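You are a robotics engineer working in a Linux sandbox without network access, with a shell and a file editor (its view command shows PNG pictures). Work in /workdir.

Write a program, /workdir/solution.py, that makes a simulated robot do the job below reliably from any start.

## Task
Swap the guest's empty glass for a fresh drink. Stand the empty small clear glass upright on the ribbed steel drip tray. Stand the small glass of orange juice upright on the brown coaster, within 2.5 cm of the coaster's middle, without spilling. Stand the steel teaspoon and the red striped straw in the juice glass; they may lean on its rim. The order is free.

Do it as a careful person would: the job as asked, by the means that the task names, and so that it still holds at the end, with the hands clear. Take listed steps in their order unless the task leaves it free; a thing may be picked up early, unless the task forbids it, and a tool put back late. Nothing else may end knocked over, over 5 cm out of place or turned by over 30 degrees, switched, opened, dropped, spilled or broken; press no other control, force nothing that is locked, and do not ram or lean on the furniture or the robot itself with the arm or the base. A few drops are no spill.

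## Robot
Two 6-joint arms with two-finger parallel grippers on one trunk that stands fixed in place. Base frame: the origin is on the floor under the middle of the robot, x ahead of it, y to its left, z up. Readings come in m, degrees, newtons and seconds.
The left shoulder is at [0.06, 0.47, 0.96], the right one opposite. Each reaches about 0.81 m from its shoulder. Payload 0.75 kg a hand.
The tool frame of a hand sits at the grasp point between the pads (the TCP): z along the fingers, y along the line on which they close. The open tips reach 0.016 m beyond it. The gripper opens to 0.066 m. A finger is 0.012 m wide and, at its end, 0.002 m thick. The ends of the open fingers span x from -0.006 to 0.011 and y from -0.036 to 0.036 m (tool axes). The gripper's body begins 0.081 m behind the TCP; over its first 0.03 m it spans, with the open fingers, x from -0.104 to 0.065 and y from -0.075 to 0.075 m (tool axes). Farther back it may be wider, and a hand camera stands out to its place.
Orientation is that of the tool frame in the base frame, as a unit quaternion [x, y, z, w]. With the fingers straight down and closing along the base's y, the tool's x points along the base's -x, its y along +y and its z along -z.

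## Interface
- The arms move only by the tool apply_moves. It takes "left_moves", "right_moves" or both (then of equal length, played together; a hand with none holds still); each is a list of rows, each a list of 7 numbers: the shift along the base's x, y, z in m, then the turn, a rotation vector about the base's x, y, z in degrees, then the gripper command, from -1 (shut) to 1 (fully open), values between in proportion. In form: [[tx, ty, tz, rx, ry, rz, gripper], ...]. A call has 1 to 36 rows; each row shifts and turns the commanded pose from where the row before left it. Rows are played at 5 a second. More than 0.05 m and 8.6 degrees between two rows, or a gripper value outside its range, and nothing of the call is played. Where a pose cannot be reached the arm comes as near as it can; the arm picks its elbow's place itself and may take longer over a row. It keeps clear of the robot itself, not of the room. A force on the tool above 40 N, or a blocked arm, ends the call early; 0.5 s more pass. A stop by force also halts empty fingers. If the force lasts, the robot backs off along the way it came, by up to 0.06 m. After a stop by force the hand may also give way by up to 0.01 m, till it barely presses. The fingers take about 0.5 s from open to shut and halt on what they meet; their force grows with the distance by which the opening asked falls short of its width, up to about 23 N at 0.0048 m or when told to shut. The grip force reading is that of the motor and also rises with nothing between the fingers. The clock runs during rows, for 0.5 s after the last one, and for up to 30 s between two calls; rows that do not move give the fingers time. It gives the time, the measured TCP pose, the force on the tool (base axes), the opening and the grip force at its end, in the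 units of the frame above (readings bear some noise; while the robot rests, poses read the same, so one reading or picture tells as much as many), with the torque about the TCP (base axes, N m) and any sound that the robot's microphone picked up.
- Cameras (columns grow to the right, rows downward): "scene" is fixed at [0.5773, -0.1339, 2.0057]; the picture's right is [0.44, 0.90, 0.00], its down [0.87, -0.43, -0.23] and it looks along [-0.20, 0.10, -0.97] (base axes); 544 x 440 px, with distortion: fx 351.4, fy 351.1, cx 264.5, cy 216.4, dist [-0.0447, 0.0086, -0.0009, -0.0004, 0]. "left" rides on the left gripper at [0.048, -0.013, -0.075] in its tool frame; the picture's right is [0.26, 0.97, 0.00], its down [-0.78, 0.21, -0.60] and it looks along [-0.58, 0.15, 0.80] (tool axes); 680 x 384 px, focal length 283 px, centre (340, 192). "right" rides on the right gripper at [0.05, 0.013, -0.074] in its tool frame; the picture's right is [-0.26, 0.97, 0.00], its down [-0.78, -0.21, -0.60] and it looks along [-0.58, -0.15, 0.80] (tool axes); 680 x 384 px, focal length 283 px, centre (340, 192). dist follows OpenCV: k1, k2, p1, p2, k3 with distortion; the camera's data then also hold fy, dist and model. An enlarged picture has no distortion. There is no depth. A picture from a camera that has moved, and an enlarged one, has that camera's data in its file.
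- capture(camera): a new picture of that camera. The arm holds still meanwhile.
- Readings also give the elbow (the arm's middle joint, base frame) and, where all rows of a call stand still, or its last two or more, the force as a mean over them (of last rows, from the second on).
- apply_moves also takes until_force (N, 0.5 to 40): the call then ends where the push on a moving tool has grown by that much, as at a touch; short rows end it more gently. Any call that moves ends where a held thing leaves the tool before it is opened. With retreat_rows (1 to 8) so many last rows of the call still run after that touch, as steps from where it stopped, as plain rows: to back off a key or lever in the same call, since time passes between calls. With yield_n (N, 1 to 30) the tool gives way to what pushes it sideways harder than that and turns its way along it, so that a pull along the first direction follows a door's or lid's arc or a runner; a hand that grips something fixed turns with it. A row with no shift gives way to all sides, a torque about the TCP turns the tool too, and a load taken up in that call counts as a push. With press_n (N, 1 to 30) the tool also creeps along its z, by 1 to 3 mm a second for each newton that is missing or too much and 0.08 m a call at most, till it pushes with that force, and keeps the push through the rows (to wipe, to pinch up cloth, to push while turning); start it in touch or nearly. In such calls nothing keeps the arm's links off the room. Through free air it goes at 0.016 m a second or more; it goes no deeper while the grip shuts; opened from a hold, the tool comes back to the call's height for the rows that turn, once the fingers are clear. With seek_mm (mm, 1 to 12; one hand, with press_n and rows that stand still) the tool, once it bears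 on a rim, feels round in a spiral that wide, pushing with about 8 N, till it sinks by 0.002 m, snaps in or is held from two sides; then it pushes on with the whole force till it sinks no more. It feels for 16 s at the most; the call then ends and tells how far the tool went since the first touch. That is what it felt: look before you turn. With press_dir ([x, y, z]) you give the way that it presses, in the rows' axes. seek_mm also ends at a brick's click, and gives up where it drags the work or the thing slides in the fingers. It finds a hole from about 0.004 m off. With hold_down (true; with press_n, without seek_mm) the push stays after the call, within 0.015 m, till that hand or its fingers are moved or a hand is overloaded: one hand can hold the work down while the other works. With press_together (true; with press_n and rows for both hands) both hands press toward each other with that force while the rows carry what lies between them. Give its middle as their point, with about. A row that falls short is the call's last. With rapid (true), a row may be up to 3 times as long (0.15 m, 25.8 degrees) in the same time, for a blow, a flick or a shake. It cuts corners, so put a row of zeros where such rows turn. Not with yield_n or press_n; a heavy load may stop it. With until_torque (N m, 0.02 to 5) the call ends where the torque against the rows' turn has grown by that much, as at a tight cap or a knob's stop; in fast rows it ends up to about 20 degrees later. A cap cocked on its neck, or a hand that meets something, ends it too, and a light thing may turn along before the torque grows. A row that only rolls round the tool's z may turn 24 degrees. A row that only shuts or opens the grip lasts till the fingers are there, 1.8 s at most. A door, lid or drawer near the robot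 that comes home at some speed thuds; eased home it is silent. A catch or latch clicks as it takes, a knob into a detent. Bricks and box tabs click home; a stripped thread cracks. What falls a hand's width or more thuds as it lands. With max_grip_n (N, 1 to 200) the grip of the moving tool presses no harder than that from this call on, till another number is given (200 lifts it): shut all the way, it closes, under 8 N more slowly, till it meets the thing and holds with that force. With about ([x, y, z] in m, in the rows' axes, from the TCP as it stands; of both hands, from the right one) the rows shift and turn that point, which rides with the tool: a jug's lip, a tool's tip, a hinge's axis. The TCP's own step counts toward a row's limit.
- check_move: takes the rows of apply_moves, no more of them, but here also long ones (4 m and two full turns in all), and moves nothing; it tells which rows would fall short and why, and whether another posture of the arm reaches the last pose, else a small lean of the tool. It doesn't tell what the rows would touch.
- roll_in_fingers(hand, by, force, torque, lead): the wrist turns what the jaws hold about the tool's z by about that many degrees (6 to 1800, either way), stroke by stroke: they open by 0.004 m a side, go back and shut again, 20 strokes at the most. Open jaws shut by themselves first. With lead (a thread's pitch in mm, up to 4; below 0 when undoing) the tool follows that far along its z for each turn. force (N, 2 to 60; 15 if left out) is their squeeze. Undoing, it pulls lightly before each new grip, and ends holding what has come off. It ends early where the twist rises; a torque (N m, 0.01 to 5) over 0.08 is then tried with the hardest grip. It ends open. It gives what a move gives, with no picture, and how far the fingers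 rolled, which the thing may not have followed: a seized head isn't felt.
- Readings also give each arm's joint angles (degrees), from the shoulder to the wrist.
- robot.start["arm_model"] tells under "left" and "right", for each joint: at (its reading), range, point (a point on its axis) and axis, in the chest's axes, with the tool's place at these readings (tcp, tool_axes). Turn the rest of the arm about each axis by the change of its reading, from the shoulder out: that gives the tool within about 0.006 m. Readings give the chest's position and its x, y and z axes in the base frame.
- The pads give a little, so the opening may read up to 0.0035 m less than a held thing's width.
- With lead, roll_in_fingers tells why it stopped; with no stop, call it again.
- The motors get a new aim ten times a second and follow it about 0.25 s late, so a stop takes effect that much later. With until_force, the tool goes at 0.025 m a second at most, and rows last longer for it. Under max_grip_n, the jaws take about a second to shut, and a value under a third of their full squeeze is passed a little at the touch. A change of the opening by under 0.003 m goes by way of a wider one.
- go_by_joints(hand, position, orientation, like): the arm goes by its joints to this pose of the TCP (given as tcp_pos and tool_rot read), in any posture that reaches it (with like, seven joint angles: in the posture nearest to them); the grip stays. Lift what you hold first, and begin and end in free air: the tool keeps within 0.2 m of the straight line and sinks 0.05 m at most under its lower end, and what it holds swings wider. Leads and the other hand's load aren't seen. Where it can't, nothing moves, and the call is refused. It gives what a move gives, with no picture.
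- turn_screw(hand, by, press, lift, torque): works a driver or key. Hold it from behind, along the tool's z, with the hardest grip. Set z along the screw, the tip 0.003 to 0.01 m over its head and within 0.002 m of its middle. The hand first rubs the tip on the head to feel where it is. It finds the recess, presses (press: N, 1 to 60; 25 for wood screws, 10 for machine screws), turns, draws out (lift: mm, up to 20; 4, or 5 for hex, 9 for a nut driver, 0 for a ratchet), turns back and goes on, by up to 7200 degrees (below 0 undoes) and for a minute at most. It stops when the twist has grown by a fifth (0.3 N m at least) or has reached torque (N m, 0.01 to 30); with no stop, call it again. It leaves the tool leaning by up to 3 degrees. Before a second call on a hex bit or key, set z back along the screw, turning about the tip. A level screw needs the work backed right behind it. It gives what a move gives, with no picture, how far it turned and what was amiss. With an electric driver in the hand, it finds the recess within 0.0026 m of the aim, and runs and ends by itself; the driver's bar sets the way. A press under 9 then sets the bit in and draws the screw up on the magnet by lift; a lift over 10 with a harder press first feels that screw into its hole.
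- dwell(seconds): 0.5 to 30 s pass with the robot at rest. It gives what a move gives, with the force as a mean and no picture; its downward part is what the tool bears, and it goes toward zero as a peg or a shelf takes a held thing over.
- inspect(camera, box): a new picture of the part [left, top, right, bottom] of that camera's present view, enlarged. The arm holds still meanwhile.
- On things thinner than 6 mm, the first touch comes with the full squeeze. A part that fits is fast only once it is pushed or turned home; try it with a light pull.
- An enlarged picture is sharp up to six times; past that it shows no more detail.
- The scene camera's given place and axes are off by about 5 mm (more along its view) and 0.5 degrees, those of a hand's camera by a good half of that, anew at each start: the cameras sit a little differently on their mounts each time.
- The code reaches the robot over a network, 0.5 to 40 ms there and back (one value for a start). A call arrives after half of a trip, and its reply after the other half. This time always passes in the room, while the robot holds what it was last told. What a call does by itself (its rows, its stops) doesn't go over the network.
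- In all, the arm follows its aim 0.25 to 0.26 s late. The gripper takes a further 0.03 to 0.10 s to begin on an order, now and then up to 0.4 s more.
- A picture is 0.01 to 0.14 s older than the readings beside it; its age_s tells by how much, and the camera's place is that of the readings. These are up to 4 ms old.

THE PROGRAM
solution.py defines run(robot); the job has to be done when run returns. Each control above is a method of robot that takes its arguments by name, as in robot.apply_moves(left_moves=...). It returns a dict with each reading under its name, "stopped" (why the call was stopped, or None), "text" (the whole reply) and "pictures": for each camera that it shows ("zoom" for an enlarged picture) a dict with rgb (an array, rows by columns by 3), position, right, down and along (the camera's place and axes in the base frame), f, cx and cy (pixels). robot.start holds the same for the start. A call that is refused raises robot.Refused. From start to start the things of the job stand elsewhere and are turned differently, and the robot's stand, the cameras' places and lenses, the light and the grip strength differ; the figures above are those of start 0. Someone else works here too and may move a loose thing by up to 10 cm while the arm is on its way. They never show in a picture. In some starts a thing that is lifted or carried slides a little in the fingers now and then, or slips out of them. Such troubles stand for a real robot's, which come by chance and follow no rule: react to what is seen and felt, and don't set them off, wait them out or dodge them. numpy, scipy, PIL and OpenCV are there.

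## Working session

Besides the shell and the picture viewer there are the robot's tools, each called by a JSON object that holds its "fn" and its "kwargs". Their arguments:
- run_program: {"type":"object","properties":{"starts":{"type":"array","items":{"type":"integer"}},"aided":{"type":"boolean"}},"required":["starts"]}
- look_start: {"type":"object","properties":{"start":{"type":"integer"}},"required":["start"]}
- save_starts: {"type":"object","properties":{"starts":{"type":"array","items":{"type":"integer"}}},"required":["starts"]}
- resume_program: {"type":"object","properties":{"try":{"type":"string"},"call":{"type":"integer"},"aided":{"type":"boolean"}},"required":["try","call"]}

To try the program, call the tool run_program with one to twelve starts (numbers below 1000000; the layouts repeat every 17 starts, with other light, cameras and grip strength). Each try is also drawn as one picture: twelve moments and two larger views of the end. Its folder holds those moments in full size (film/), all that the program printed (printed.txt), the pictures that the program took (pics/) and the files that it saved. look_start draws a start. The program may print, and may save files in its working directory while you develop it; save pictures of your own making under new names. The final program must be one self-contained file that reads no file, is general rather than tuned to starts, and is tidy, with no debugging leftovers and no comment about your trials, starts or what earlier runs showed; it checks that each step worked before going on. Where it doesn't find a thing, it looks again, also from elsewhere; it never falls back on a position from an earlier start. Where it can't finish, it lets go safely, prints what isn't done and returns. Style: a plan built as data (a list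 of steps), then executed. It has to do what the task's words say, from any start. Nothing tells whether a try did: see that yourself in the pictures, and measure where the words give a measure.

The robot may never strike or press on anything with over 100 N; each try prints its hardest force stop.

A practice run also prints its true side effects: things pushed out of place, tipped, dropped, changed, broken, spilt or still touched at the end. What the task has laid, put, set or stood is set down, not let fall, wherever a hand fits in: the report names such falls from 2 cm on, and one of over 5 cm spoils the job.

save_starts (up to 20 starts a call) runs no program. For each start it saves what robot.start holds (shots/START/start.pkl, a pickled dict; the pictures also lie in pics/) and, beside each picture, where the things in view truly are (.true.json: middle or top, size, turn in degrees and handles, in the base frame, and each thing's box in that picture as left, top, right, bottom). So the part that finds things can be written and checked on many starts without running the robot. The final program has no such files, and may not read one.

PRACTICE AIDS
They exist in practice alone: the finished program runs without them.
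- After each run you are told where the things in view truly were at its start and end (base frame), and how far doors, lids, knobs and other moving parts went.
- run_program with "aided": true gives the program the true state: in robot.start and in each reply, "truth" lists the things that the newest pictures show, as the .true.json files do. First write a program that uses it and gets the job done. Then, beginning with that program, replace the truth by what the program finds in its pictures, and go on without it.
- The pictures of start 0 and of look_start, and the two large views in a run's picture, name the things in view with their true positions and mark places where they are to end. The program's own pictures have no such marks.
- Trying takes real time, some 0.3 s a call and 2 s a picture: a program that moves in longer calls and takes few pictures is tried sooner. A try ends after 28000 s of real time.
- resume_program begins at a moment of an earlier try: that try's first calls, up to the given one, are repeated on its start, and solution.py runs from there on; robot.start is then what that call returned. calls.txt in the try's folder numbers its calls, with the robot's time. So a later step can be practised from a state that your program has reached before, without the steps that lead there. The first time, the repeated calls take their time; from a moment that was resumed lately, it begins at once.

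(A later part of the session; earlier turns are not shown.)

View /tmp/m0.png

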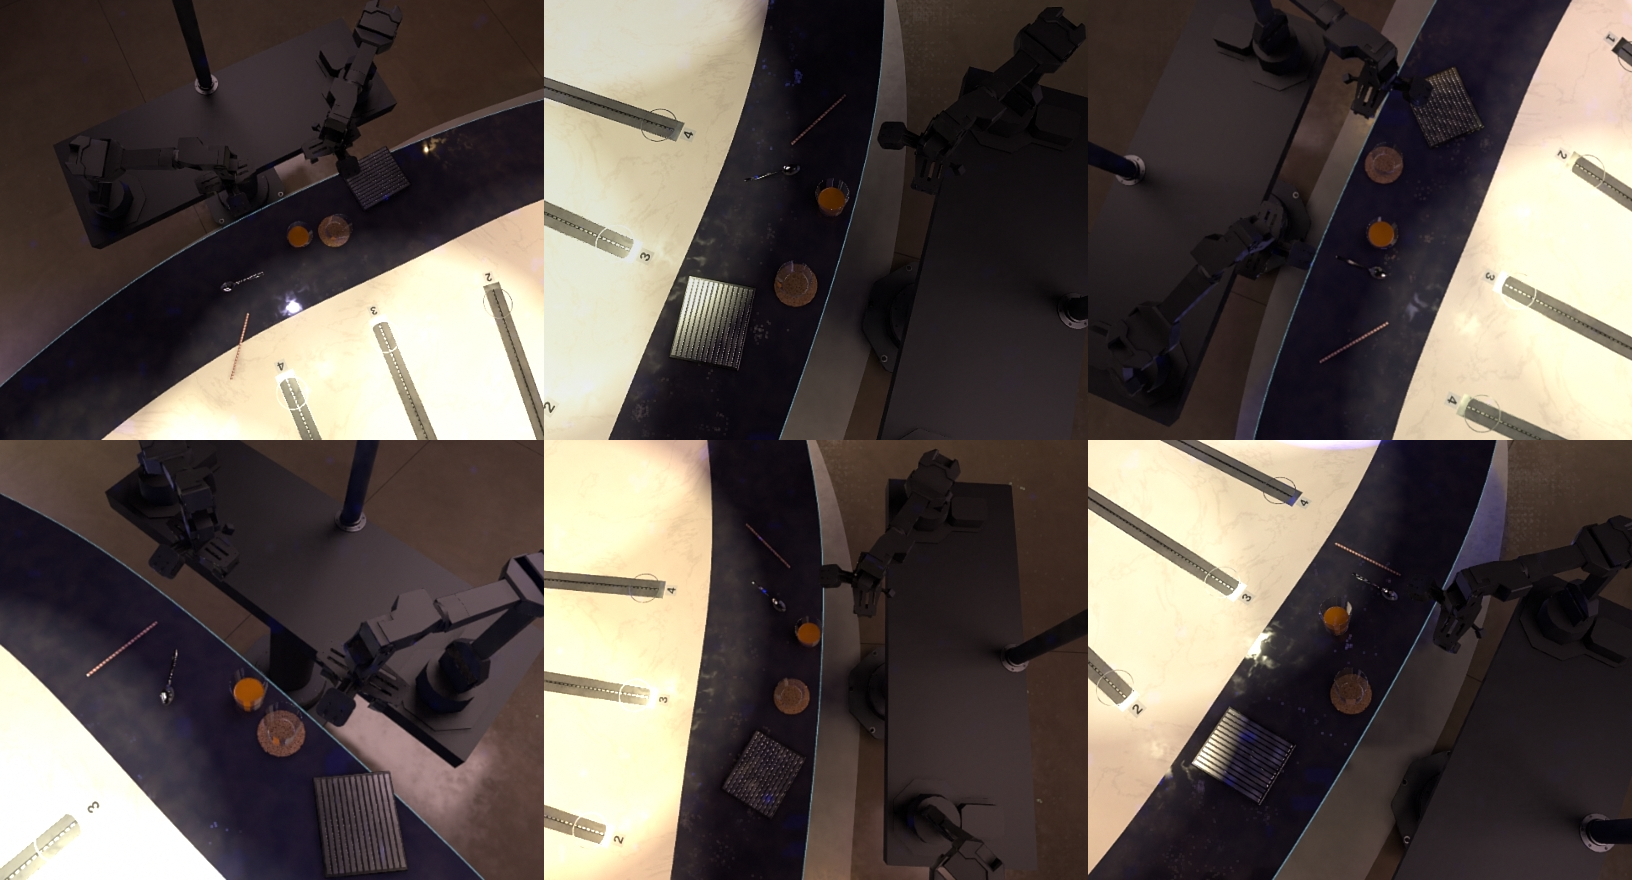

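View /tmp/m1.png

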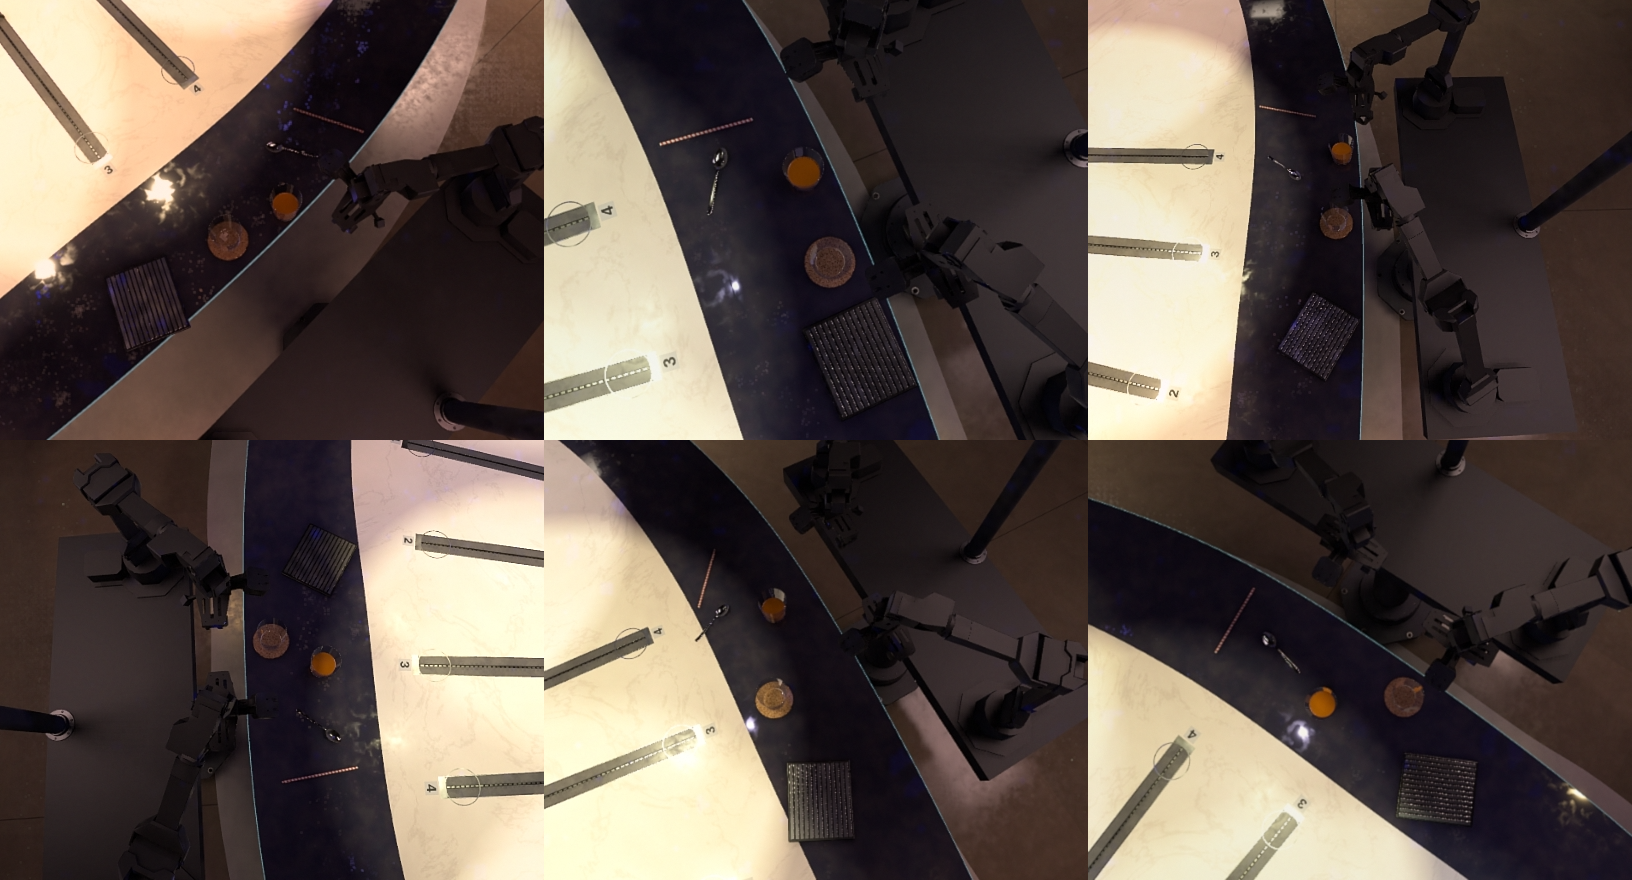

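View /tmp/m2.png

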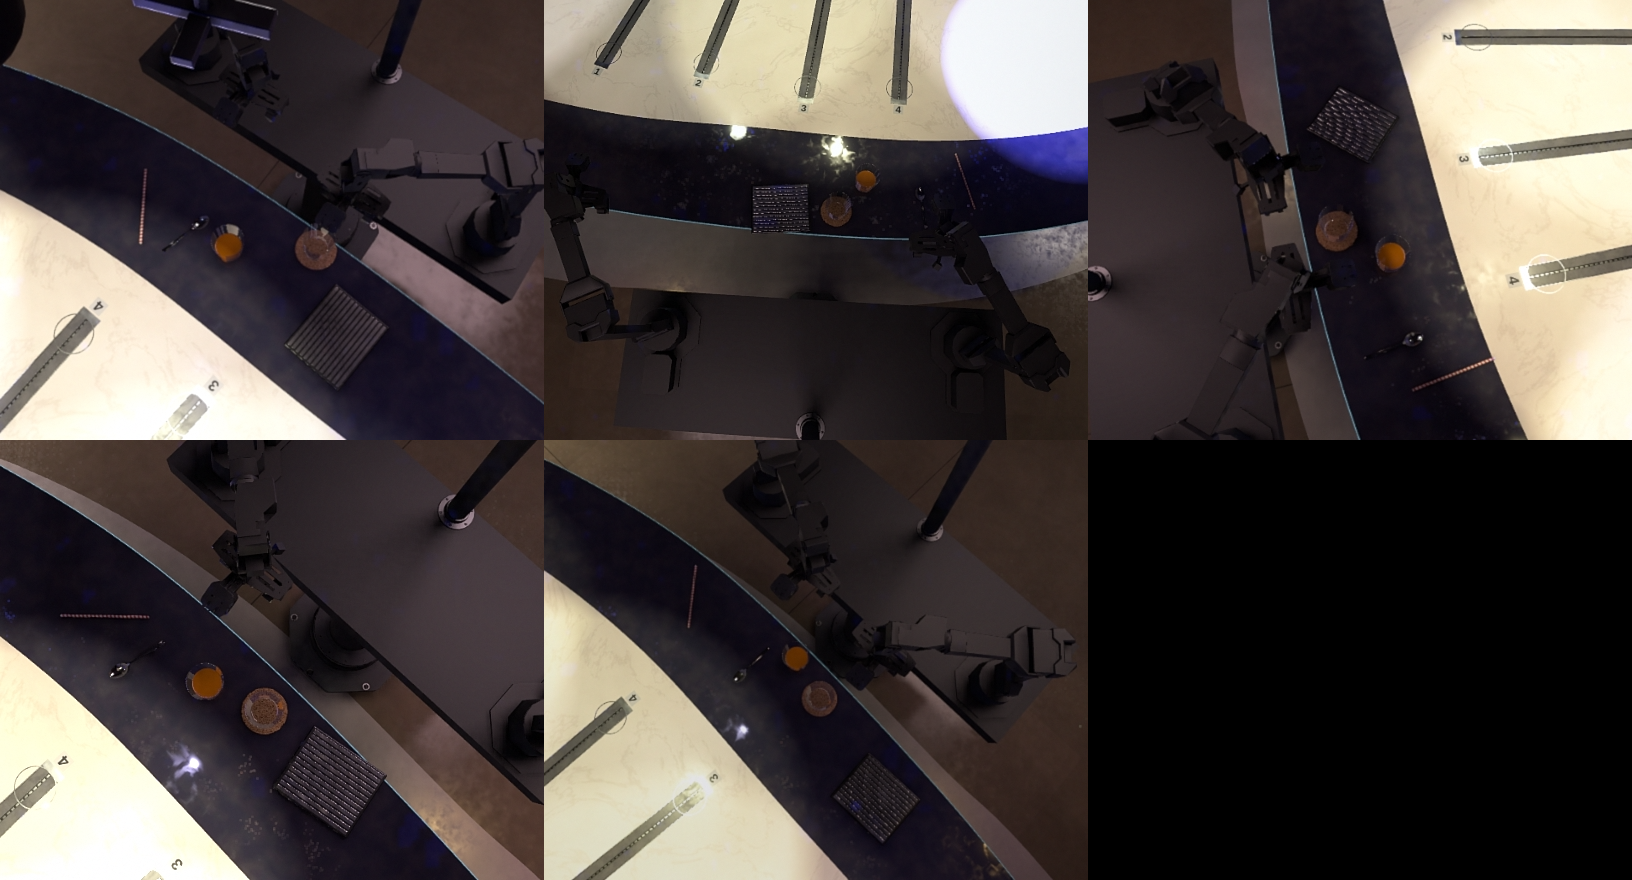

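```bash
cd /workdir; cat > kin0.py <<'E'
import pickle,numpy as np
from scipy.spatial.transform import Rotation as R
np.set_printoptions(precision=4,suppress=True)
for st in (0,7):
  s=pickle.load(open(f'shots/{st}/start.pkl','rb'))
  for h in ('left','right'):
    m=s['arm_model'][h]
    P=np.array(m['point']);A=np.array(m['axis']);tcp=np.array(m['tcp']);T=np.array(m['tool_axes']).T
    for j in range(6,-1,-1):
        if j==2: continue
        r=R.from_rotvec(-np.radians(m['at'][j])*A[j]/np.linalg.norm(A[j])).as_matrix()
        P[j+1:]=(P[j+1:]-P[j])@r.T+P[j];A[j+1:]=A[j+1:]@r.T;tcp=r@(tcp-P[j])+P[j];T=r@T
    print(h);print(np.hstack([P,A]));print(tcp);print(T.T)
E
python3 kin0.py
cat > solution.py <<'E'
import numpy as np, time
def run(robot):
    s=robot.start
    print([k for k in s]); 
    print(s['truth'])
    sc=s['pictures']['scene']
    def px(p):
        d=np.array(p)-sc['position']
        return sc['cx']+sc['f']*(d@sc['right'])/(d@sc['along']), sc['cy']+sc['f']*(d@sc['down'])/(d@sc['along'])
    for p in [(0.46,-0.006,0.94),(0.501,-0.133,0.94),(0.569,-0.286,0.9),(0.473,0.198,0.9),(0.551,-0.407,0.9)]:
        u,v=px(p)
        r=robot.inspect(camera='scene',box=[int(u-45),int(v-37),int(u+45),int(v+37)])
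        z=r['pictures']['zoom']; print({k:(v.shape if k=='rgb' else v) for k,v in z.items()}, list(r))
    r=robot.apply_moves(right_moves=[[0,0.01,-0.01,0,-4,0,1]]*6)
    print(r['text'], list(r['pictures']))
    r=robot.capture(camera='right')
    print(r['text'], list(r['pictures']))
    r=robot.inspect(camera='right',box=[200,100,480,384])
    z=r['pictures']['zoom']; print({k:(v.shape if k=='rgb' else v) for k,v in z.items()})
    r=robot.check_move(right_moves=[[0.4,0,0,0,0,0,1]])
    print(r)
E
```

```text
left
[[ 0.06    0.47   -0.048   0.      0.     -1.    ]
 [ 0.06    0.47    0.     -0.      1.      0.    ]
 [ 0.06    0.47    0.      0.      0.      0.    ]
 [ 0.1195  0.47    0.3    -0.      1.      0.    ]
 [ 0.1195  0.47    0.5     0.     -0.     -1.    ]
 [ 0.1195  0.4699  0.6001 -0.0001  1.      0.0001]
 [ 0.1195  0.47    0.7049  0.0002  0.0001 -1.    ]]
[0.1194 0.4699 0.7999]
[[ 1.     -0.0008  0.001 ]
 [ 0.0008  1.      0.0001]
 [-0.001  -0.0001  1.    ]]
right
[[ 0.06   -0.47   -0.0481  0.      0.      1.    ]
 [ 0.06   -0.47    0.     -0.      1.      0.    ]
 [ 0.06   -0.47    0.      0.      0.      0.    ]
 [ 0.1196 -0.47    0.3    -0.      1.      0.    ]
 [ 0.1195 -0.47    0.5     0.0001 -0.      1.0001]
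 [ 0.1195 -0.47    0.6     0.      1.0001 -0.    ]
 [ 0.1195 -0.47    0.7048  0.0001  0.      1.    ]]
[ 0.1195 -0.4701  0.7998]
[[ 1.      0.0008  0.0007]
 [-0.0009  1.     -0.    ]
 [-0.0007  0.      1.    ]]
left
[[ 0.06    0.47   -0.048   0.      0.     -1.    ]
 [ 0.06    0.47    0.      0.      1.      0.    ]
 [ 0.06    0.47    0.      0.      0.      0.    ]
 [ 0.1196  0.47    0.3     0.      1.     -0.    ]
 [ 0.1195  0.47    0.5    -0.      0.     -1.    ]
 [ 0.1196  0.47    0.6     0.0001  1.      0.    ]
 [ 0.1196  0.47    0.7047 -0.0001 -0.     -1.    ]]
[0.1195 0.47   0.7997]
[[ 1.     -0.0009  0.0007]
 [ 0.0009  1.     -0.    ]
 [-0.0007  0.      1.    ]]
right
[[ 0.06   -0.47   -0.0481  0.      0.      1.    ]
 [ 0.06   -0.47    0.     -0.      1.      0.    ]
 [ 0.06   -0.47    0.      0.      0.      0.    ]
 [ 0.1195 -0.4699  0.3    -0.      1.     -0.    ]
 [ 0.1195 -0.47    0.5     0.      0.      1.    ]
 [ 0.1195 -0.47    0.5999 -0.      1.     -0.    ]
 [ 0.1194 -0.47    0.7046 -0.0001  0.0001  1.    ]]
[ 0.1194 -0.47    0.7996]
[[ 1.      0.0008  0.0008]
 [-0.0008  1.     -0.    ]
 [-0.0009  0.0001  1.    ]]
```

{"fn": "run_program", "kwargs": {"starts": [15], "aided": true}}

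```text
start 15: the program ran to its end; ended at 2 s after 9 calls; force stops 0; side effects: none; picture: runs/002_start15/film.png
truly, at the start (base frame, m): small glass middle [0.46, -0.006, 0.949], turned -90.0 degrees; steel drip tray middle [0.473, 0.198, 0.905], turned -171.0 degrees; small glass middle [0.501, -0.133, 0.943], turned 121.0 degrees; coaster middle [0.46, -0.006, 0.903], turned -90.0 degrees; teaspoon middle [0.569, -0.286, 0.907], turned -13.0 degrees; small glass top [0.501, -0.133, 0.908], turned 121.0 degrees; paper straw middle [0.551, -0.407, 0.903], turned -48.0 degrees
truly, at the end (base frame, m): small glass middle [0.46, -0.006, 0.949], turned -90.0 degrees; steel drip tray middle [0.473, 0.198, 0.905], turned -171.0 degrees; small glass middle [0.501, -0.133, 0.943], turned 121.0 degrees; coaster middle [0.46, -0.006, 0.903], turned -90.0 degrees; teaspoon middle [0.569, -0.286, 0.907], turned -13.0 degrees; small glass top [0.501, -0.133, 0.908], turned 121.0 degrees; paper straw middle [0.551, -0.407, 0.903], turned -48.0 degrees
44, 3)} ['stopped', 'text', '5.93 times; it has an f, cx and cy of its own', 'truth', 'pictures']
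time: 2.0
left_tcp_pos: [0.3748, 0.6548, 1.0817]
left_tool_rot: [-0.001, 1.0, -0.011, -0.015]
left_wrist_force: [-0.1, -1.2, 0.4]
left_ft_torque: [-0.03, 0.17, 0.04]
left_gripper_width: 0.0661
left_grip_force: 0.2
left_joint angles: [-30.5, 2.7, 0.0, 82.6, 0.1, 96.8, -30.4]
left_elbow: [0.1234, 0.5059, 1.2571]
right_tcp_pos: [0.2983, -0.1311, 1.0413]
right_tool_rot: [-0.003, 0.979, 0.001, 0.206]
right_wrist_force: [1.1, 0.9, 6.2]
right_ft_torque: [-0.25, 0.19, -0.1]
right_gripper_width: 0.0657
right_grip_force: 0.0
right_joint angles: [65.0, 2.9, 0.0, 93.3, -22.2, 74.3, 68.9]
right_elbow: [0.092, -0.4023, 1.2587]
right joints allow a turn about the tool's z of: [100.0, -240.0]
chest position: [-0.0001, 0.0001, 0.9599]
chest axes: [[1.0, 0.0, 0.0], [0.0, 1.0, 0.0], [0.0, 0.0, 1.0]] []
taken ['right']
{'position': array([ 0.2232, -0.118 ,  1.0897]), 'right': array([0.2258, 0.9686, 0.1045]), 'down': array([ 0.4698, -0.2023,  0.8593]), 'along': array([ 0.8534, -0.1449, -0.5006]), 'f': 382.6, 'cx': 340.0, 'cy': 124.4, 'age_s': 0.033, 'rgb': (384, 680, 3)}
{'stopped': None, 'text': 'right hand would fall short: row 1 (row 1: the arm is stretched; short by 0.13 m and 0.0 degrees; no clear posture reaches the last pose from here)', 'right hand would fall short': 'row 1 (row 1: the arm is stretched; short by 0.13 m and 0.0 degrees; no clear posture reaches the last pose from here)', 'truth': [{'name': 'small glass', 'centre': [0.46, -0.006, 0.949], 'size': [0.078, 0.076, 0.085], 'yaw': -90.0, 'tilt': 0, 'foot_top_z': [0.906, 0.991]}, {'name': 'steel drip tray', 'centre': [0.473, 0.198, 0.905], 'size': [0.16, 0.19, 0.011], 'yaw': -171.0, 'tilt': 0, 'foot_top_z': [0.9, 0.911]}, {'name': 'small glass', 'centre': [0.501, -0.133, 0.943], 'size': [0.078, 0.076, 0.085], 'yaw': 121.0, 'tilt':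 0, 'foot_top_z': [0.9, 0.985]}, {'name': 'coaster', 'centre': [0.46, -0.006, 0.903], 'size': [0.1, 0.1, 0.006], 'yaw': -90.0, 'tilt': 0, 'foot_top_z': [0.9, 0.906]}, {'name': 'teaspoon', 'centre': [0.569, -0.286, 0.907], 'size': [0.14, 0.029, 0.014], 'yaw': -13.0, 'tilt': 0, 'foot_top_z': [0.9, 0.914], 'handles': [[0.55, -0.282, 0.907]]}, {'name': 'small glass', 'top': [0.501, -0.133, 0.908], 'size': [0.041, 0.041], 'yaw': 121.0}, {'name': 'paper straw', 'centre': [0.551, -0.407, 0.903], 'size': [0.197, 0.006, 0.006], 'yaw': -48.0, 'tilt': 0, 'foot_top_z': [0.9, 0.906]}], 'pictures': {}}
```

```bash
cd /workdir; ls runs/002_start15 runs/002_start15/*/; cat runs/002_start15/calls.txt; cat > mont.py <<'E'
import sys,cv2,numpy as np
def mont(files,out,cols=3,w=544,gamma=1.0):
    ims=[cv2.imread(f) if isinstance(f,str) else f for f in files]
    h=max(int(i.shape[0]*w/i.shape[1]) for i in ims)
    o=[]
    for i in ims:
        i=cv2.resize(i,(w,int(i.shape[0]*w/i.shape[1])),interpolation=cv2.INTER_AREA if i.shape[1]>w else cv2.INTER_CUBIC)
        c=np.zeros((h,w,3),np.uint8);c[:i.shape[0]]=i;o.append(c)
    while len(o)%cols:o.append(o[0]*0)
    m=np.vstack([np.hstack(o[k:k+cols]) for k in range(0,len(o),cols)])
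    if gamma!=1: m=(255*(m/255.)**gamma).astype(np.uint8)
    cv2.imwrite(out,m)
if __name__=='__main__':
    mont(sys.argv[4:],'/tmp/m.png',int(sys.argv[1]),int(sys.argv[2]),float(sys.argv[3]))
E
python3 mont.py 3 544 0.8 $(ls runs/002_start15/pics/*.png | grep -v 000_ | head -5) $(ls runs/002_start15/pics/*.png | tail -1)
```

```text
runs/002_start15:
calls.txt
film
film.png
pics
printed.txt
solution.py

runs/002_start15/film/:
00_0s.png
01_0s.png
02_0s.png
03_0s.png
04_0s.png
05_0s.png
06_2s.png
07_2s.png
08_2s.png
09_2s.png
10_2s.png
11_2s.png

runs/002_start15/pics/:
000_left.json
000_left.png
000_right.json
000_right.png
000_scene.json
000_scene.png
001_zoom.json
001_zoom.png
002_zoom.json
002_zoom.png
003_zoom.json
003_zoom.png
004_zoom.json
004_zoom.png
005_zoom.json
005_zoom.png
007_right.json
007_right.png
008_zoom.json
008_zoom.png
1 0.1 s inspect
2 0.1 s inspect
3 0.2 s inspect
4 0.2 s inspect
5 0.2 s inspect
6 2.0 s apply_moves
7 2.0 s capture
8 2.1 s inspect
9 2.1 s check_move
```

View /tmp/m.png

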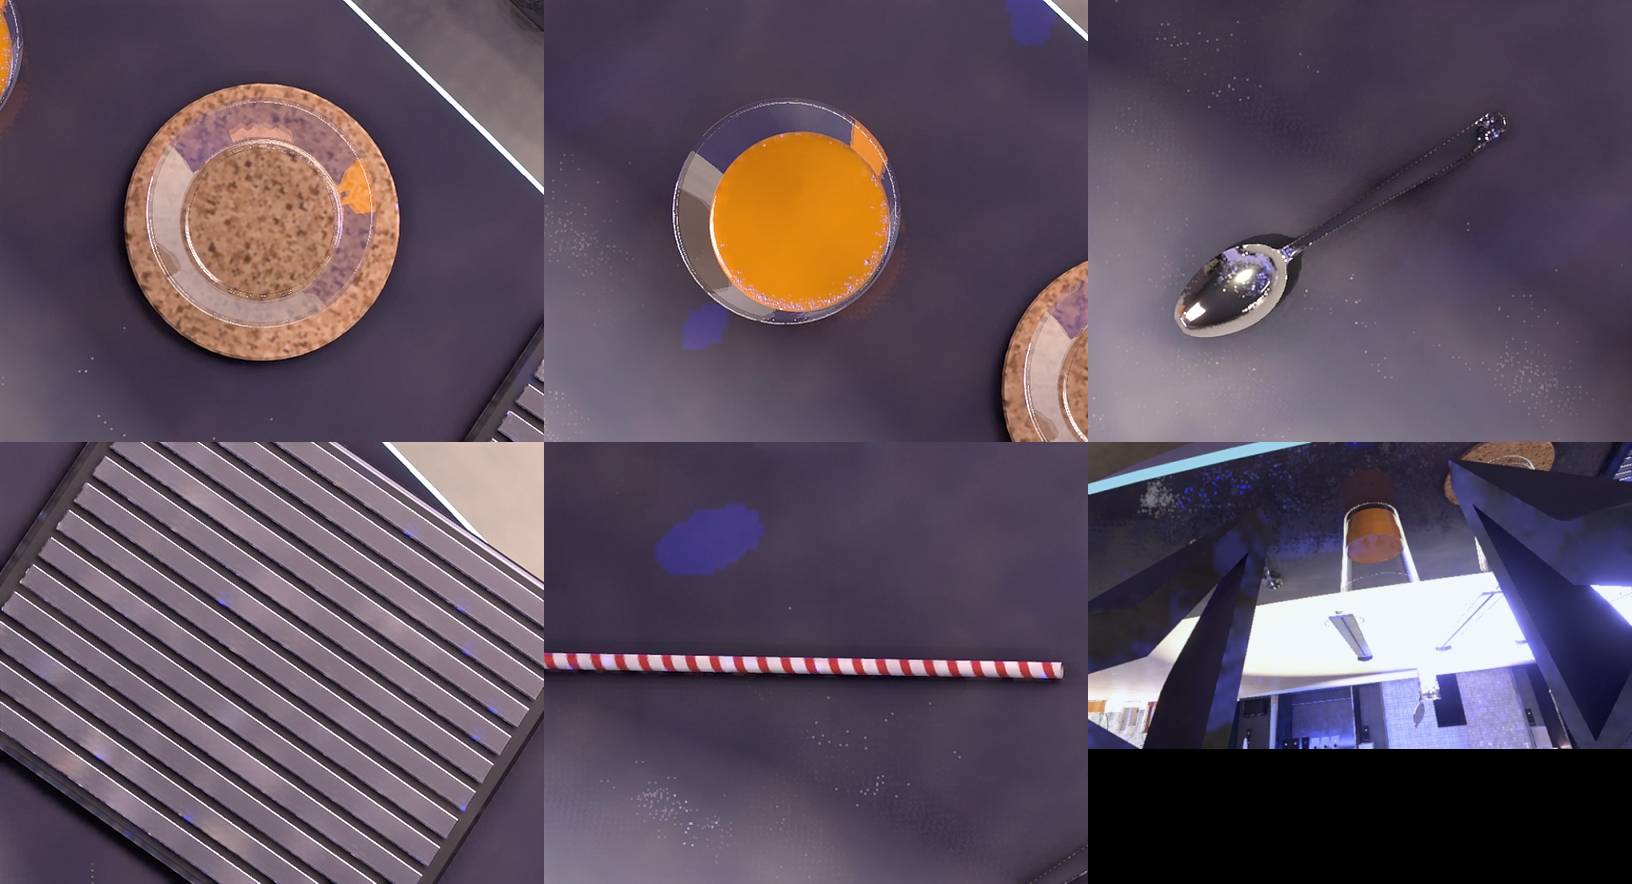

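View /workdir/runs/002_start15/film.png

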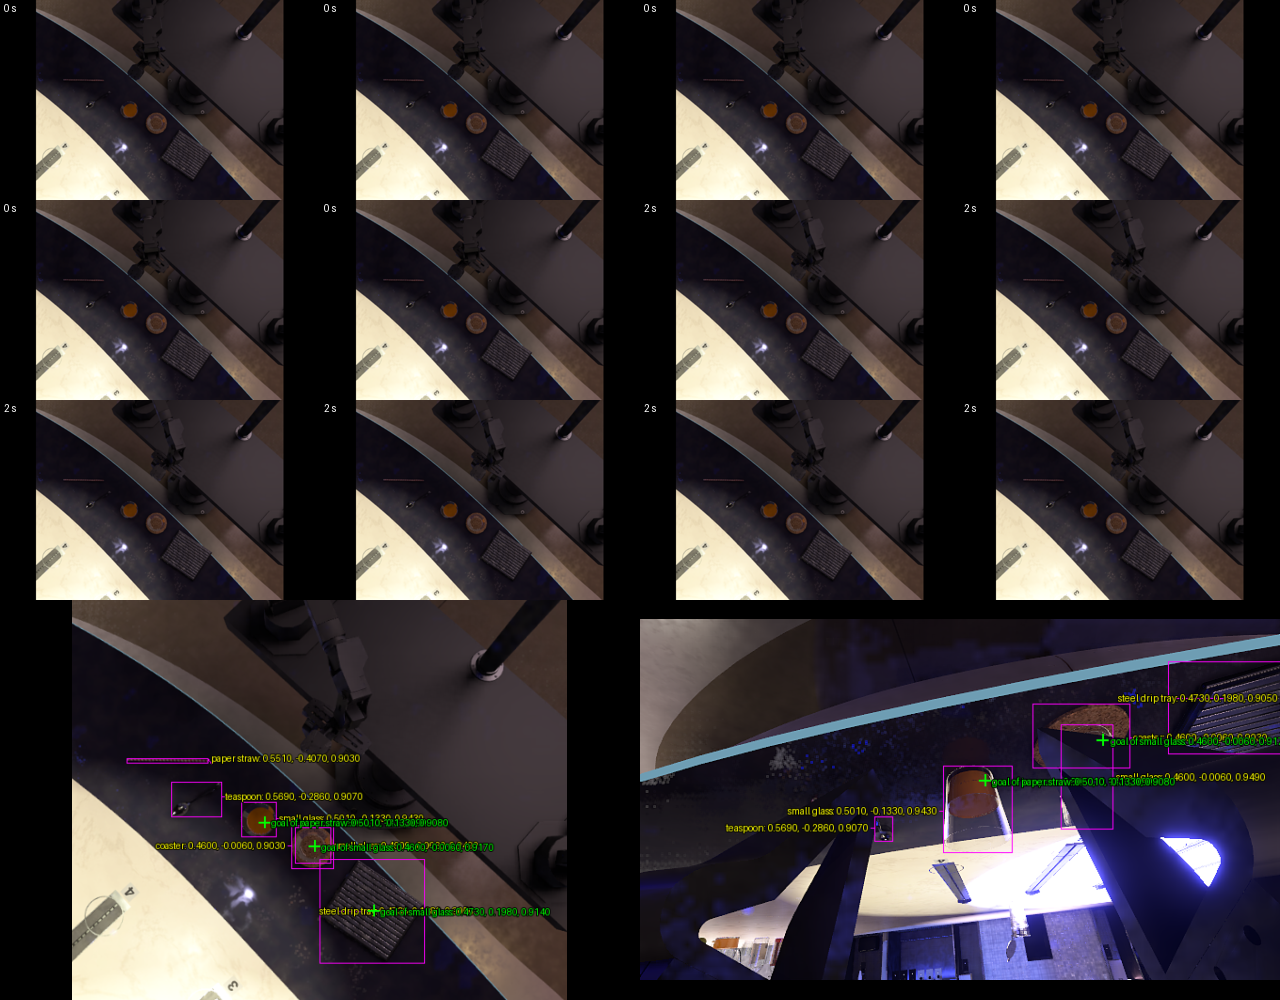

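```bash
cd /workdir; cat runs/002_start15/pics/00[128]_zoom.json; echo; head -c 1500 runs/002_start15/printed.txt; cat shots/0/pics/000_left.true.json; python3 -c "import torch" ; python3 -c "import numba"; python3 -c "import sklearn"; python3 -c "import matplotlib"; which gcc g++
```

```text
{"position": [0.4945, 0.0207, 2.1237], "right": [-0.692, 0.7219, 0.0], "down": [0.7154, 0.6857, -0.134], "along": [-0.0967, -0.0927, -0.991], "f": 3327.0, "cx": 262.9, "cy": -104.7, "age_s": 0.021}{"position": [0.4945, 0.0207, 2.1237], "right": [-0.692, 0.7219, 0.0], "down": [0.7154, 0.6857, -0.134], "along": [-0.0967, -0.0927, -0.991], "f": 3327.0, "cx": 596.6, "cy": 62.0, "age_s": 0.027}{"position": [0.2232, -0.118, 1.0897], "right": [0.2258, 0.9686, 0.1045], "down": [0.4698, -0.2023, 0.8593], "along": [0.8534, -0.1449, -0.5006], "f": 382.6, "cx": 340.0, "cy": 124.4, "age_s": 0.033}
['stopped', 'text', 'time', 'left_tcp_pos', 'left_tool_rot', 'left_wrist_force', 'left_ft_torque', 'left_gripper_width', 'left_grip_force', 'left_joint angles', 'left_elbow', 'right_tcp_pos', 'right_tool_rot', 'right_wrist_force', 'right_ft_torque', 'right_gripper_width', 'right_grip_force', 'right_joint angles', 'right_elbow', 'chest position', 'chest axes', 'truth', 'pictures', 'arm_model']
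[{'name': 'small glass', 'centre': [0.46, -0.006, 0.949], 'size': [0.078, 0.076, 0.085], 'yaw': -90.0, 'tilt': 0, 'foot_top_z': [0.906, 0.991]}, {'name': 'steel drip tray', 'centre': [0.473, 0.198, 0.905], 'size': [0.16, 0.19, 0.011], 'yaw': -171.0, 'tilt': 0, 'foot_top_z': [0.9, 0.911]}, {'name': 'small glass', 'centre': [0.501, -0.133, 0.943], 'size': [0.078, 0.076, 0.085], 'yaw': 121.0, 'tilt': 0, 'foot_top_z': [0.9, 0.985]}, {'name': 'coaster', 'centre': [0.46, -0.006, 0.903], 'size': [0.1, 0.1, 0.006], 'yaw': -90.0, 'tilt': 0, 'foot_top_z': [0.9, 0.906]}, {'name': 'teaspoon', 'centre': [0.569, -0.286, 0.907], 'size': [0.14, 0.029, 0.014], 'yaw': -13.0, 'tilt': 0, 'foot_top_z': [0.9, 0.914], 'handles': [[0.55, -0.282, 0.907]]}, {'name': 'small glass', 'top': [0.501, -0.133, 0.908], 'size': [0.041, 0.041], 'yaw': 121.0}, {'name': 'paper straw', 'centre': [0.551, -0.407, 0.903], 'size': [0.197, 0.006, 0.006], 'yaw': -48.0, 'tilt': 0, 'foot_top_z': [0.9, 0.906]}]
{'position': array([0.4945, 0.0207, 2.1237]), 'right': array([-0.692 ,  0.7219,  0.    ]), 'down': array([ 0.7154,  0.6857, -{"time_s": 0.0, "things": [{"name": "small glass", "centre": [0.499, 0.14, 0.949], "size": [0.078, 0.076, 0.085], "yaw": -90.0, "tilt": 0, "foot_top_z": [0.906, 0.991], "box": [218, 198, 299, 296]}, {"name": "steel drip tray", "centre": [0.404, 0.347, 0.905], "size": [0.16, 0.19, 0.011], "yaw": -178.0, "tilt": 0, "foot_top_z": [0.9, 0.911], "box": [366, 98, 580, 230]}, {"name": "small glass", "centre": [0.466, 0.025, 0.943], "size": [0.078, 0.076, 0.085], "yaw": -66.0, "tilt": 0, "foot_top_z": [0.9, 0.985], "box": [93, 237, 119, 248]}, {"name": "coaster", "centre": [0.499, 0.14, 0.903], "size": [0.1, 0.1, 0.006], "yaw": -90.0, "tilt": 0, "foot_top_z": [0.9, 0.906], "box": [231, 180, 314,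 239]}, {"name": "teaspoon", "centre": [0.51, -0.19, 0.907], "size": [0.14, 0.029, 0.014], "yaw": -96.0, "tilt": 0, "foot_top_z": [0.9, 0.914], "handles": [[0.512, -0.171, 0.907]]}, {"name": "small glass", "top": [0.466, 0.025, 0.908], "size": [0.041, 0.041], "yaw": -66.0}, {"name": "paper straw", "centre": [0.68, -0.281, 0.903], "size": [0.197, 0.006, 0.006], "yaw": 139.0, "tilt": 0, "foot_top_z": [0.9, 0.906]}]}Traceback (most recent call last):
  File "<string>", line 1, in <module>
    import torch
ModuleNotFoundError: No module named 'torch'
Traceback (most recent call last):
  File "<string>", line 1, in <module>
    import numba
ModuleNotFoundError: No module named 'numba'
Traceback (most recent call last):
  File "<string>", line 1, in <module>
    import sklearn
ModuleNotFoundError: No module named 'sklearn'
Traceback (most recent call last):
  File "<string>", line 1, in <module>
    import matplotlib
ModuleNotFoundError: No module named 'matplotlib'
which: no gcc in (/usr/local/sbin:/usr/local/bin:/usr/sbin:/usr/bin:/sbin:/bin)
which: no g++ in (/usr/local/sbin:/usr/local/bin:/usr/sbin:/usr/bin:/sbin:/bin)
```

```bash
mkdir -p /workdir/dev; cd /workdir; cat > dev/lib0.py <<'E'
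import numpy as np, pickle, cv2
from scipy.spatial.transform import Rotation
np.set_printoptions(precision=4,suppress=True,linewidth=160)
def rz(a): c,s=np.cos(a),np.sin(a); return np.array([[c,-s,0],[s,c,0],[0,0,1.]])
def ry(a): c,s=np.cos(a),np.sin(a); return np.array([[c,0,s],[0,1.,0],[-s,0,c]])
def rx(a): c,s=np.cos(a),np.sin(a); return np.array([[1.,0,0],[0,c,-s],[0,s,c]])
def rv(m): return Rotation.from_matrix(m).as_rotvec()
def rm(v): return Rotation.from_rotvec(v).as_matrix()
def wrap(a): return (a+np.pi)%(2*np.pi)-np.pi
UP=np.array([0,0,1.]); D=np.radians
UPPER=np.hypot(.0595,.3); BEND=np.arctan2(.0595,.3); FORE=.3; HAND=.2
class Rec:
    def __init__(s,robot): s.r=robot; s.start=robot.start; s.log=[('start',{},robot.start)]; s.Refused=robot.Refused
    def __getattr__(s,n):
        def f(**k):
            r=getattr(s.r,n)(**k); s.log.append((n,k,r)); return r
        return f
    def save(s): pickle.dump(s.log,open('log.pkl','wb'))
class Arm:
    def __init__(s,robot,side):
        s.robot,s.side=robot,side; s.sh=np.array([.06,.47 if side=='left' else -.47,.96])
        s.read(robot.start); s.cp,s.cr=s.pos.copy(),s.rot.copy(); s.grip=1.
    def read(s,r):
        s.pos=np.array(r[s.side+'_tcp_pos']); s.rot=Rotation.from_quat(r[s.side+'_tool_rot']).as_matrix()
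        q=D(r[s.side+'_joint angles'])[[0,1,3,4,5,6]]
        s.q=q*([-1,1,1,-1,1,-1] if s.side=='left' else 1); s.width=r[s.side+'_gripper_width']; s.force=np.array(r[s.side+'_wrist_force']); s.last=r
    def fk(s,q):
        a=rz(q[0])@ry(q[1]); b=a@ry(q[2]); c=b@rz(q[3])@ry(q[4])@rz(q[5])
        return s.sh+a@[.0595,0,.3]+b[:,2]*FORE+c[:,2]*HAND,c
    def ik(s,p,r):
        w=p-r[:,2]*HAND-s.sh; d=np.linalg.norm(w)
        if d>UPPER+FORE-.002: return None
        q0=np.arctan2(w[1],w[0]); e=np.arccos((d*d-UPPER**2-FORE**2)/(2*UPPER*FORE))
        up=np.arctan2(np.hypot(w[0],w[1]),w[2])-np.arctan2(FORE*np.sin(e),UPPER+FORE*np.cos(e))
        q1,q2=up-BEND,e+BEND
        m=(rz(q0)@ry(q1+q2)).T@r
        return np.array([q0,q1,q2,np.arctan2(m[1,2],m[0,2]),np.arccos(np.clip(m[2,2],-1,1)),np.arctan2(m[2,1],-m[2,0])])
    def play(s,poses,grip=None,tail=0,**kw):
        if grip is not None: s.grip=grip
        rows=[]
        for p,r in poses:
            rows.append([*(p-s.cp),*np.degrees(rv(r@s.cr.T)),s.grip]); s.cp,s.cr=p,r
        rows+=[[0,0,0,0,0,0,s.grip]]*tail
        for k in range(0,len(rows),36):
            r=s.robot.apply_moves(**{s.side+'_moves':[[float(x) for x in w] for w in rows[k:k+36]]},**kw); s.read(r)
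            if r['stopped']: print('STOP',r['stopped']); break
        return r
    def line(s,p,r=None,step=.025,turn=6,**kw):
        r=s.cr if r is None else r; v=rv(r@s.cr.T); p=np.array(p,float)
        n=int(max(1,np.ceil(np.linalg.norm(p-s.cp)/step),np.ceil(np.degrees(np.linalg.norm(v))/turn)))
        return s.play([(s.cp+(p-s.cp)*t,rm(v*t)@s.cr) for t in np.arange(1,n+1)/n],**kw)
    def swing(s,p,r,**kw):
        a,b=s.ik(s.cp,s.cr),s.ik(np.array(p),r); n=int(np.ceil(np.degrees(np.abs(b-a).sum())/7))+1
        return s.play([s.fk(a+(b-a)*t) for t in np.arange(1,n+1)/n],**kw)
    def err(s): return f'{s.side} pos {s.pos} err {(s.pos-s.cp)*1e3} rot {np.degrees(rv(s.rot@s.cr.T)).round(1)} F {s.force} w {s.width} q {np.degrees(s.q).round(0)}'
    def tool(s,p,yaw=None,tilt=0):
        b=np.arctan2(p[1]-s.sh[1],p[0]-s.sh[0]); yaw=b if yaw is None else yaw
        return rz(b)@ry(np.pi-D(tilt))@rz(b-yaw)
def things(r):
    o={}
    for t in r['truth']:
        if 'centre' in t:
            n=t['name']
            if n=='small glass': n='empty' if 'empty' not in o else 'juice'
            o[n]=t
    return o
E
cat > dev/e1.py <<'E'
def run(robot):
    robot=Rec(robot); T=things(robot.start)
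    try:
        L,R=Arm(robot,'left'),Arm(robot,'right')
        print(L.fk(L.q)[0],L.pos,np.degrees(L.ik(L.pos,L.rot)),np.degrees(L.q))
        def visit(a,p,yaw=None,tilt=0):
            p=np.array(p); r=a.tool(p,yaw,tilt)
            if a.ik(p,r) is None: print('no reach',p); return
            a.swing(p,r); print(a.err()); robot.capture(camera=a.side)
        j=np.array(T['juice']['centre']);e=np.array(T['empty']['centre']);sp=np.array(T['teaspoon']['centre']);st=np.array(T['paper straw']['centre']);tr=np.array(T['steel drip tray']['centre'])
        visit(R,j+[-.03,-.02,.16],tilt=15)
        visit(R,j+[.02,-.03,.085],tilt=15)
        for k in range(3):
            R.line(R.cp+[0,0,.02]);print(R.err());R.line(R.cp-[0,0,.02]);print(R.err())
        visit(R,sp+[-.03,0,.15],yaw=D(T['teaspoon']['yaw']),tilt=15)
        visit(R,sp+[-.04,0.01,.05],yaw=D(T['teaspoon']['yaw']),tilt=20)
        visit(R,st+[-.04,0.05,.12],yaw=D(T['paper straw']['yaw']),tilt=15)
        visit(R,st+[-.04,0.05,.05],yaw=D(T['paper straw']['yaw']),tilt=15)
        visit(R,[.4,-.4,1.1])
        visit(L,tr+[0,0,.2],tilt=10)
        visit(L,e+[-.02,.02,.16],tilt=25)
        visit(L,e+[.03,.02,.085],tilt=25)
        visit(L,e+[.03,.02,.085],tilt=25,yaw=D(40))
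        visit(L,[.4,.1,1.1],tilt=70)
        visit(R,[.50,-.05,1.05],tilt=0,yaw=D(35))
        robot.capture(camera='left')
        visit(R,[.50,-.05,1.05],tilt=0,yaw=D(125))
        robot.capture(camera='left')
    finally: robot.save()
E
cat dev/lib0.py dev/e1.py > solution.py
```

```text
(no output)
```

{"fn": "run_program", "kwargs": {"starts": [15], "aided": true}}

```text
start 15: the program ran to its end; ended at 47 s after 31 calls; force stops 0; side effects: none; picture: runs/003_start15/film.png
truly, at the start (base frame, m): small glass middle [0.46, -0.006, 0.949], turned -90.0 degrees; steel drip tray middle [0.473, 0.198, 0.905], turned -171.0 degrees; small glass middle [0.501, -0.133, 0.943], turned 121.0 degrees; coaster middle [0.46, -0.006, 0.903], turned -90.0 degrees; teaspoon middle [0.569, -0.286, 0.907], turned -13.0 degrees; small glass top [0.501, -0.133, 0.908], turned 121.0 degrees; paper straw middle [0.551, -0.407, 0.903], turned -48.0 degrees
truly, at the end (base frame, m): small glass middle [0.461, -0.006, 0.949], turned -93.0 degrees; steel drip tray middle [0.473, 0.198, 0.905], turned -171.0 degrees; small glass middle [0.501, -0.133, 0.943], turned 121.0 degrees; coaster middle [0.46, -0.006, 0.903], turned -90.0 degrees; teaspoon middle [0.569, -0.286, 0.907], turned -13.0 degrees; small glass top [0.501, -0.133, 0.908], turned 121.0 degrees; paper straw middle [0.551, -0.407, 0.903], turned -48.0 degrees
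0.375  0.6548 1.0816] [0.3746 0.655  1.0817] [30.437   2.6518 82.6371  0.0378 96.8141 30.3262] [30.4  2.7 82.6 -0.  96.8 30.4]
right pos [ 0.4678 -0.1542  1.102 ] err [-3.2 -1.2 -1. ] rot [0.3 0.8 0.1] F [-17.1 -12.9 -10.5] w 0.0657 q [37. 24. 49.  1. 92. -0.]
right pos [ 0.5186 -0.1634  1.0305] err [-2.4 -0.4  2.5] rot [0.8 0.5 0.4] F [2.5 1.3 6.9] w 0.0657 q [33. 30. 54.  1. 81. -0.]
right pos [ 0.5194 -0.164   1.0456] err [-1.6 -1.  -2.4] rot [0.6 0.7 0.2] F [-20.6 -13.   -9.6] w 0.0657 q [33. 31. 49.  1. 85. -1.]
right pos [ 0.5206 -0.1635  1.0236] err [-0.4 -0.5 -4.4] rot [0.4 1.1 0.3] F [10.5  6.5  5.2] w 0.0657 q [33. 31. 53.  1. 82. -1.]
right pos [ 0.5202 -0.1641  1.0452] err [-0.8 -1.1 -2.8] rot [0.6 0.7 0.3] F [-20.5 -12.6  -9.7] w 0.0657 q [33. 31. 49.  1. 85. -1.]
right pos [ 0.5209 -0.1638  1.0222] err [-0.1 -0.8 -5.8] rot [0.2 1.3 0.3] F [11.1  8.2  6.3] w 0.0657 q [33. 31. 53.  1. 82. -1.]
right pos [ 0.5199 -0.1643  1.0426] err [-1.1 -1.3 -5.4] rot [0.4 1.  0.3] F [-17.8 -11.1  -9.2] w 0.0657 q [33. 31. 49.  1. 85. -1.]
right pos [ 0.5211 -0.1635  1.0213] err [ 0.1 -0.5 -6.7] rot [0.2 1.3 0.2] F [11.7  7.8  7. ] w 0.0657 q [33. 31. 53.  1. 82. -1.]
right pos [ 0.5393 -0.2848  1.0408] err [  0.3   1.2 -16.2] rot [-0.4  1.4  0.4] F [21.4  8.1  6.6] w 0.0657 q [21. 22. 64.  0. 80. 34.]
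right pos [ 0.5266 -0.2781  0.9427] err [ -2.4  -2.1 -14.3] rot [-0.6  1.6  0.1] F [17.1  7.8 -0.2] w 0.0657 q [22. 19. 88.  0. 54. 35.]
right pos [ 0.5091 -0.3562  1.0065] err [ -1.9   0.8 -16.5] rot [-0.8  1.7  0.5] F [ 1.4  0.1 -8.1] w 0.0657 q [14. 12. 86. -0. 69. 62.]
right pos [ 0.5093 -0.356   0.9592] err [-1.7  1.   6.2] rot [-0.  -0.7  0.3] F [1.8 1.1 6.2] w 0.0657 q [14. 12. 95. -0. 57. 62.]
right pos [ 0.4014 -0.3989  1.0918] err [ 1.4  1.1 -8.2] rot [ 0.5  1.8 -0.6] F [ 0.7  0.  -7.6] w 0.0657 q [11. -1. 85.  1. 98.  0.]
left pos [0.4721 0.1985 1.1039] err [-0.9  0.5 -1.1] rot [ 0.3 -0.1  0.3] F [-17.5  12.  -13.4] w 0.0661 q [-34.  23.  50.   0.  97.  -0.]
no reach [0.44  0.014 1.109]
left pos [0.4914 0.0163 1.0311] err [ 1.4  2.3 -2.9] rot [0.7 0.1 0.4] F [-17.6  18.6  -8.3] w 0.0661 q [-47.  46.  28.   0.  82.  -0.]
left pos [0.4924 0.0133 1.0194] err [  2.4  -0.7 -14.6] rot [2.5 0.6 0.1] F [ 15.3 -16.    8.5] w 0.0661 q [-47.  50.  22.   1.  86. -87.]
left pos [0.4042 0.0976 1.0889] err [  4.2  -2.4 -11.1] rot [0.9 0.7 0.3] F [  9.2 -11.6   2. ] w 0.0661 q [-47.  -4. 114.  14.   1. -14.]
no reach [ 0.5  -0.05  1.05]
no reach [ 0.5  -0.05  1.05]
```

```bash
cd /workdir; ls runs/003_start15; python3 mont.py 3 560 0.8 $(ls runs/003_start15/pics/*.png | grep -v 000_ | head -9); ls runs/003_start15/pics/*.png | tr '\n' ' '
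```

```text
calls.txt
film
film.png
log.pkl
pics
printed.txt
solution.py
runs/003_start15/pics/000_left.png runs/003_start15/pics/000_right.png runs/003_start15/pics/000_scene.png runs/003_start15/pics/002_right.png runs/003_start15/pics/005_right.png runs/003_start15/pics/014_right.png runs/003_start15/pics/016_right.png runs/003_start15/pics/019_right.png runs/003_start15/pics/021_right.png runs/003_start15/pics/024_right.png runs/003_start15/pics/027_left.png runs/003_start15/pics/029_left.png runs/003_start15/pics/032_left.png runs/003_start15/pics/036_left.png runs/003_start15/pics/037_left.png runs/003_start15/pics/038_left.png 
```

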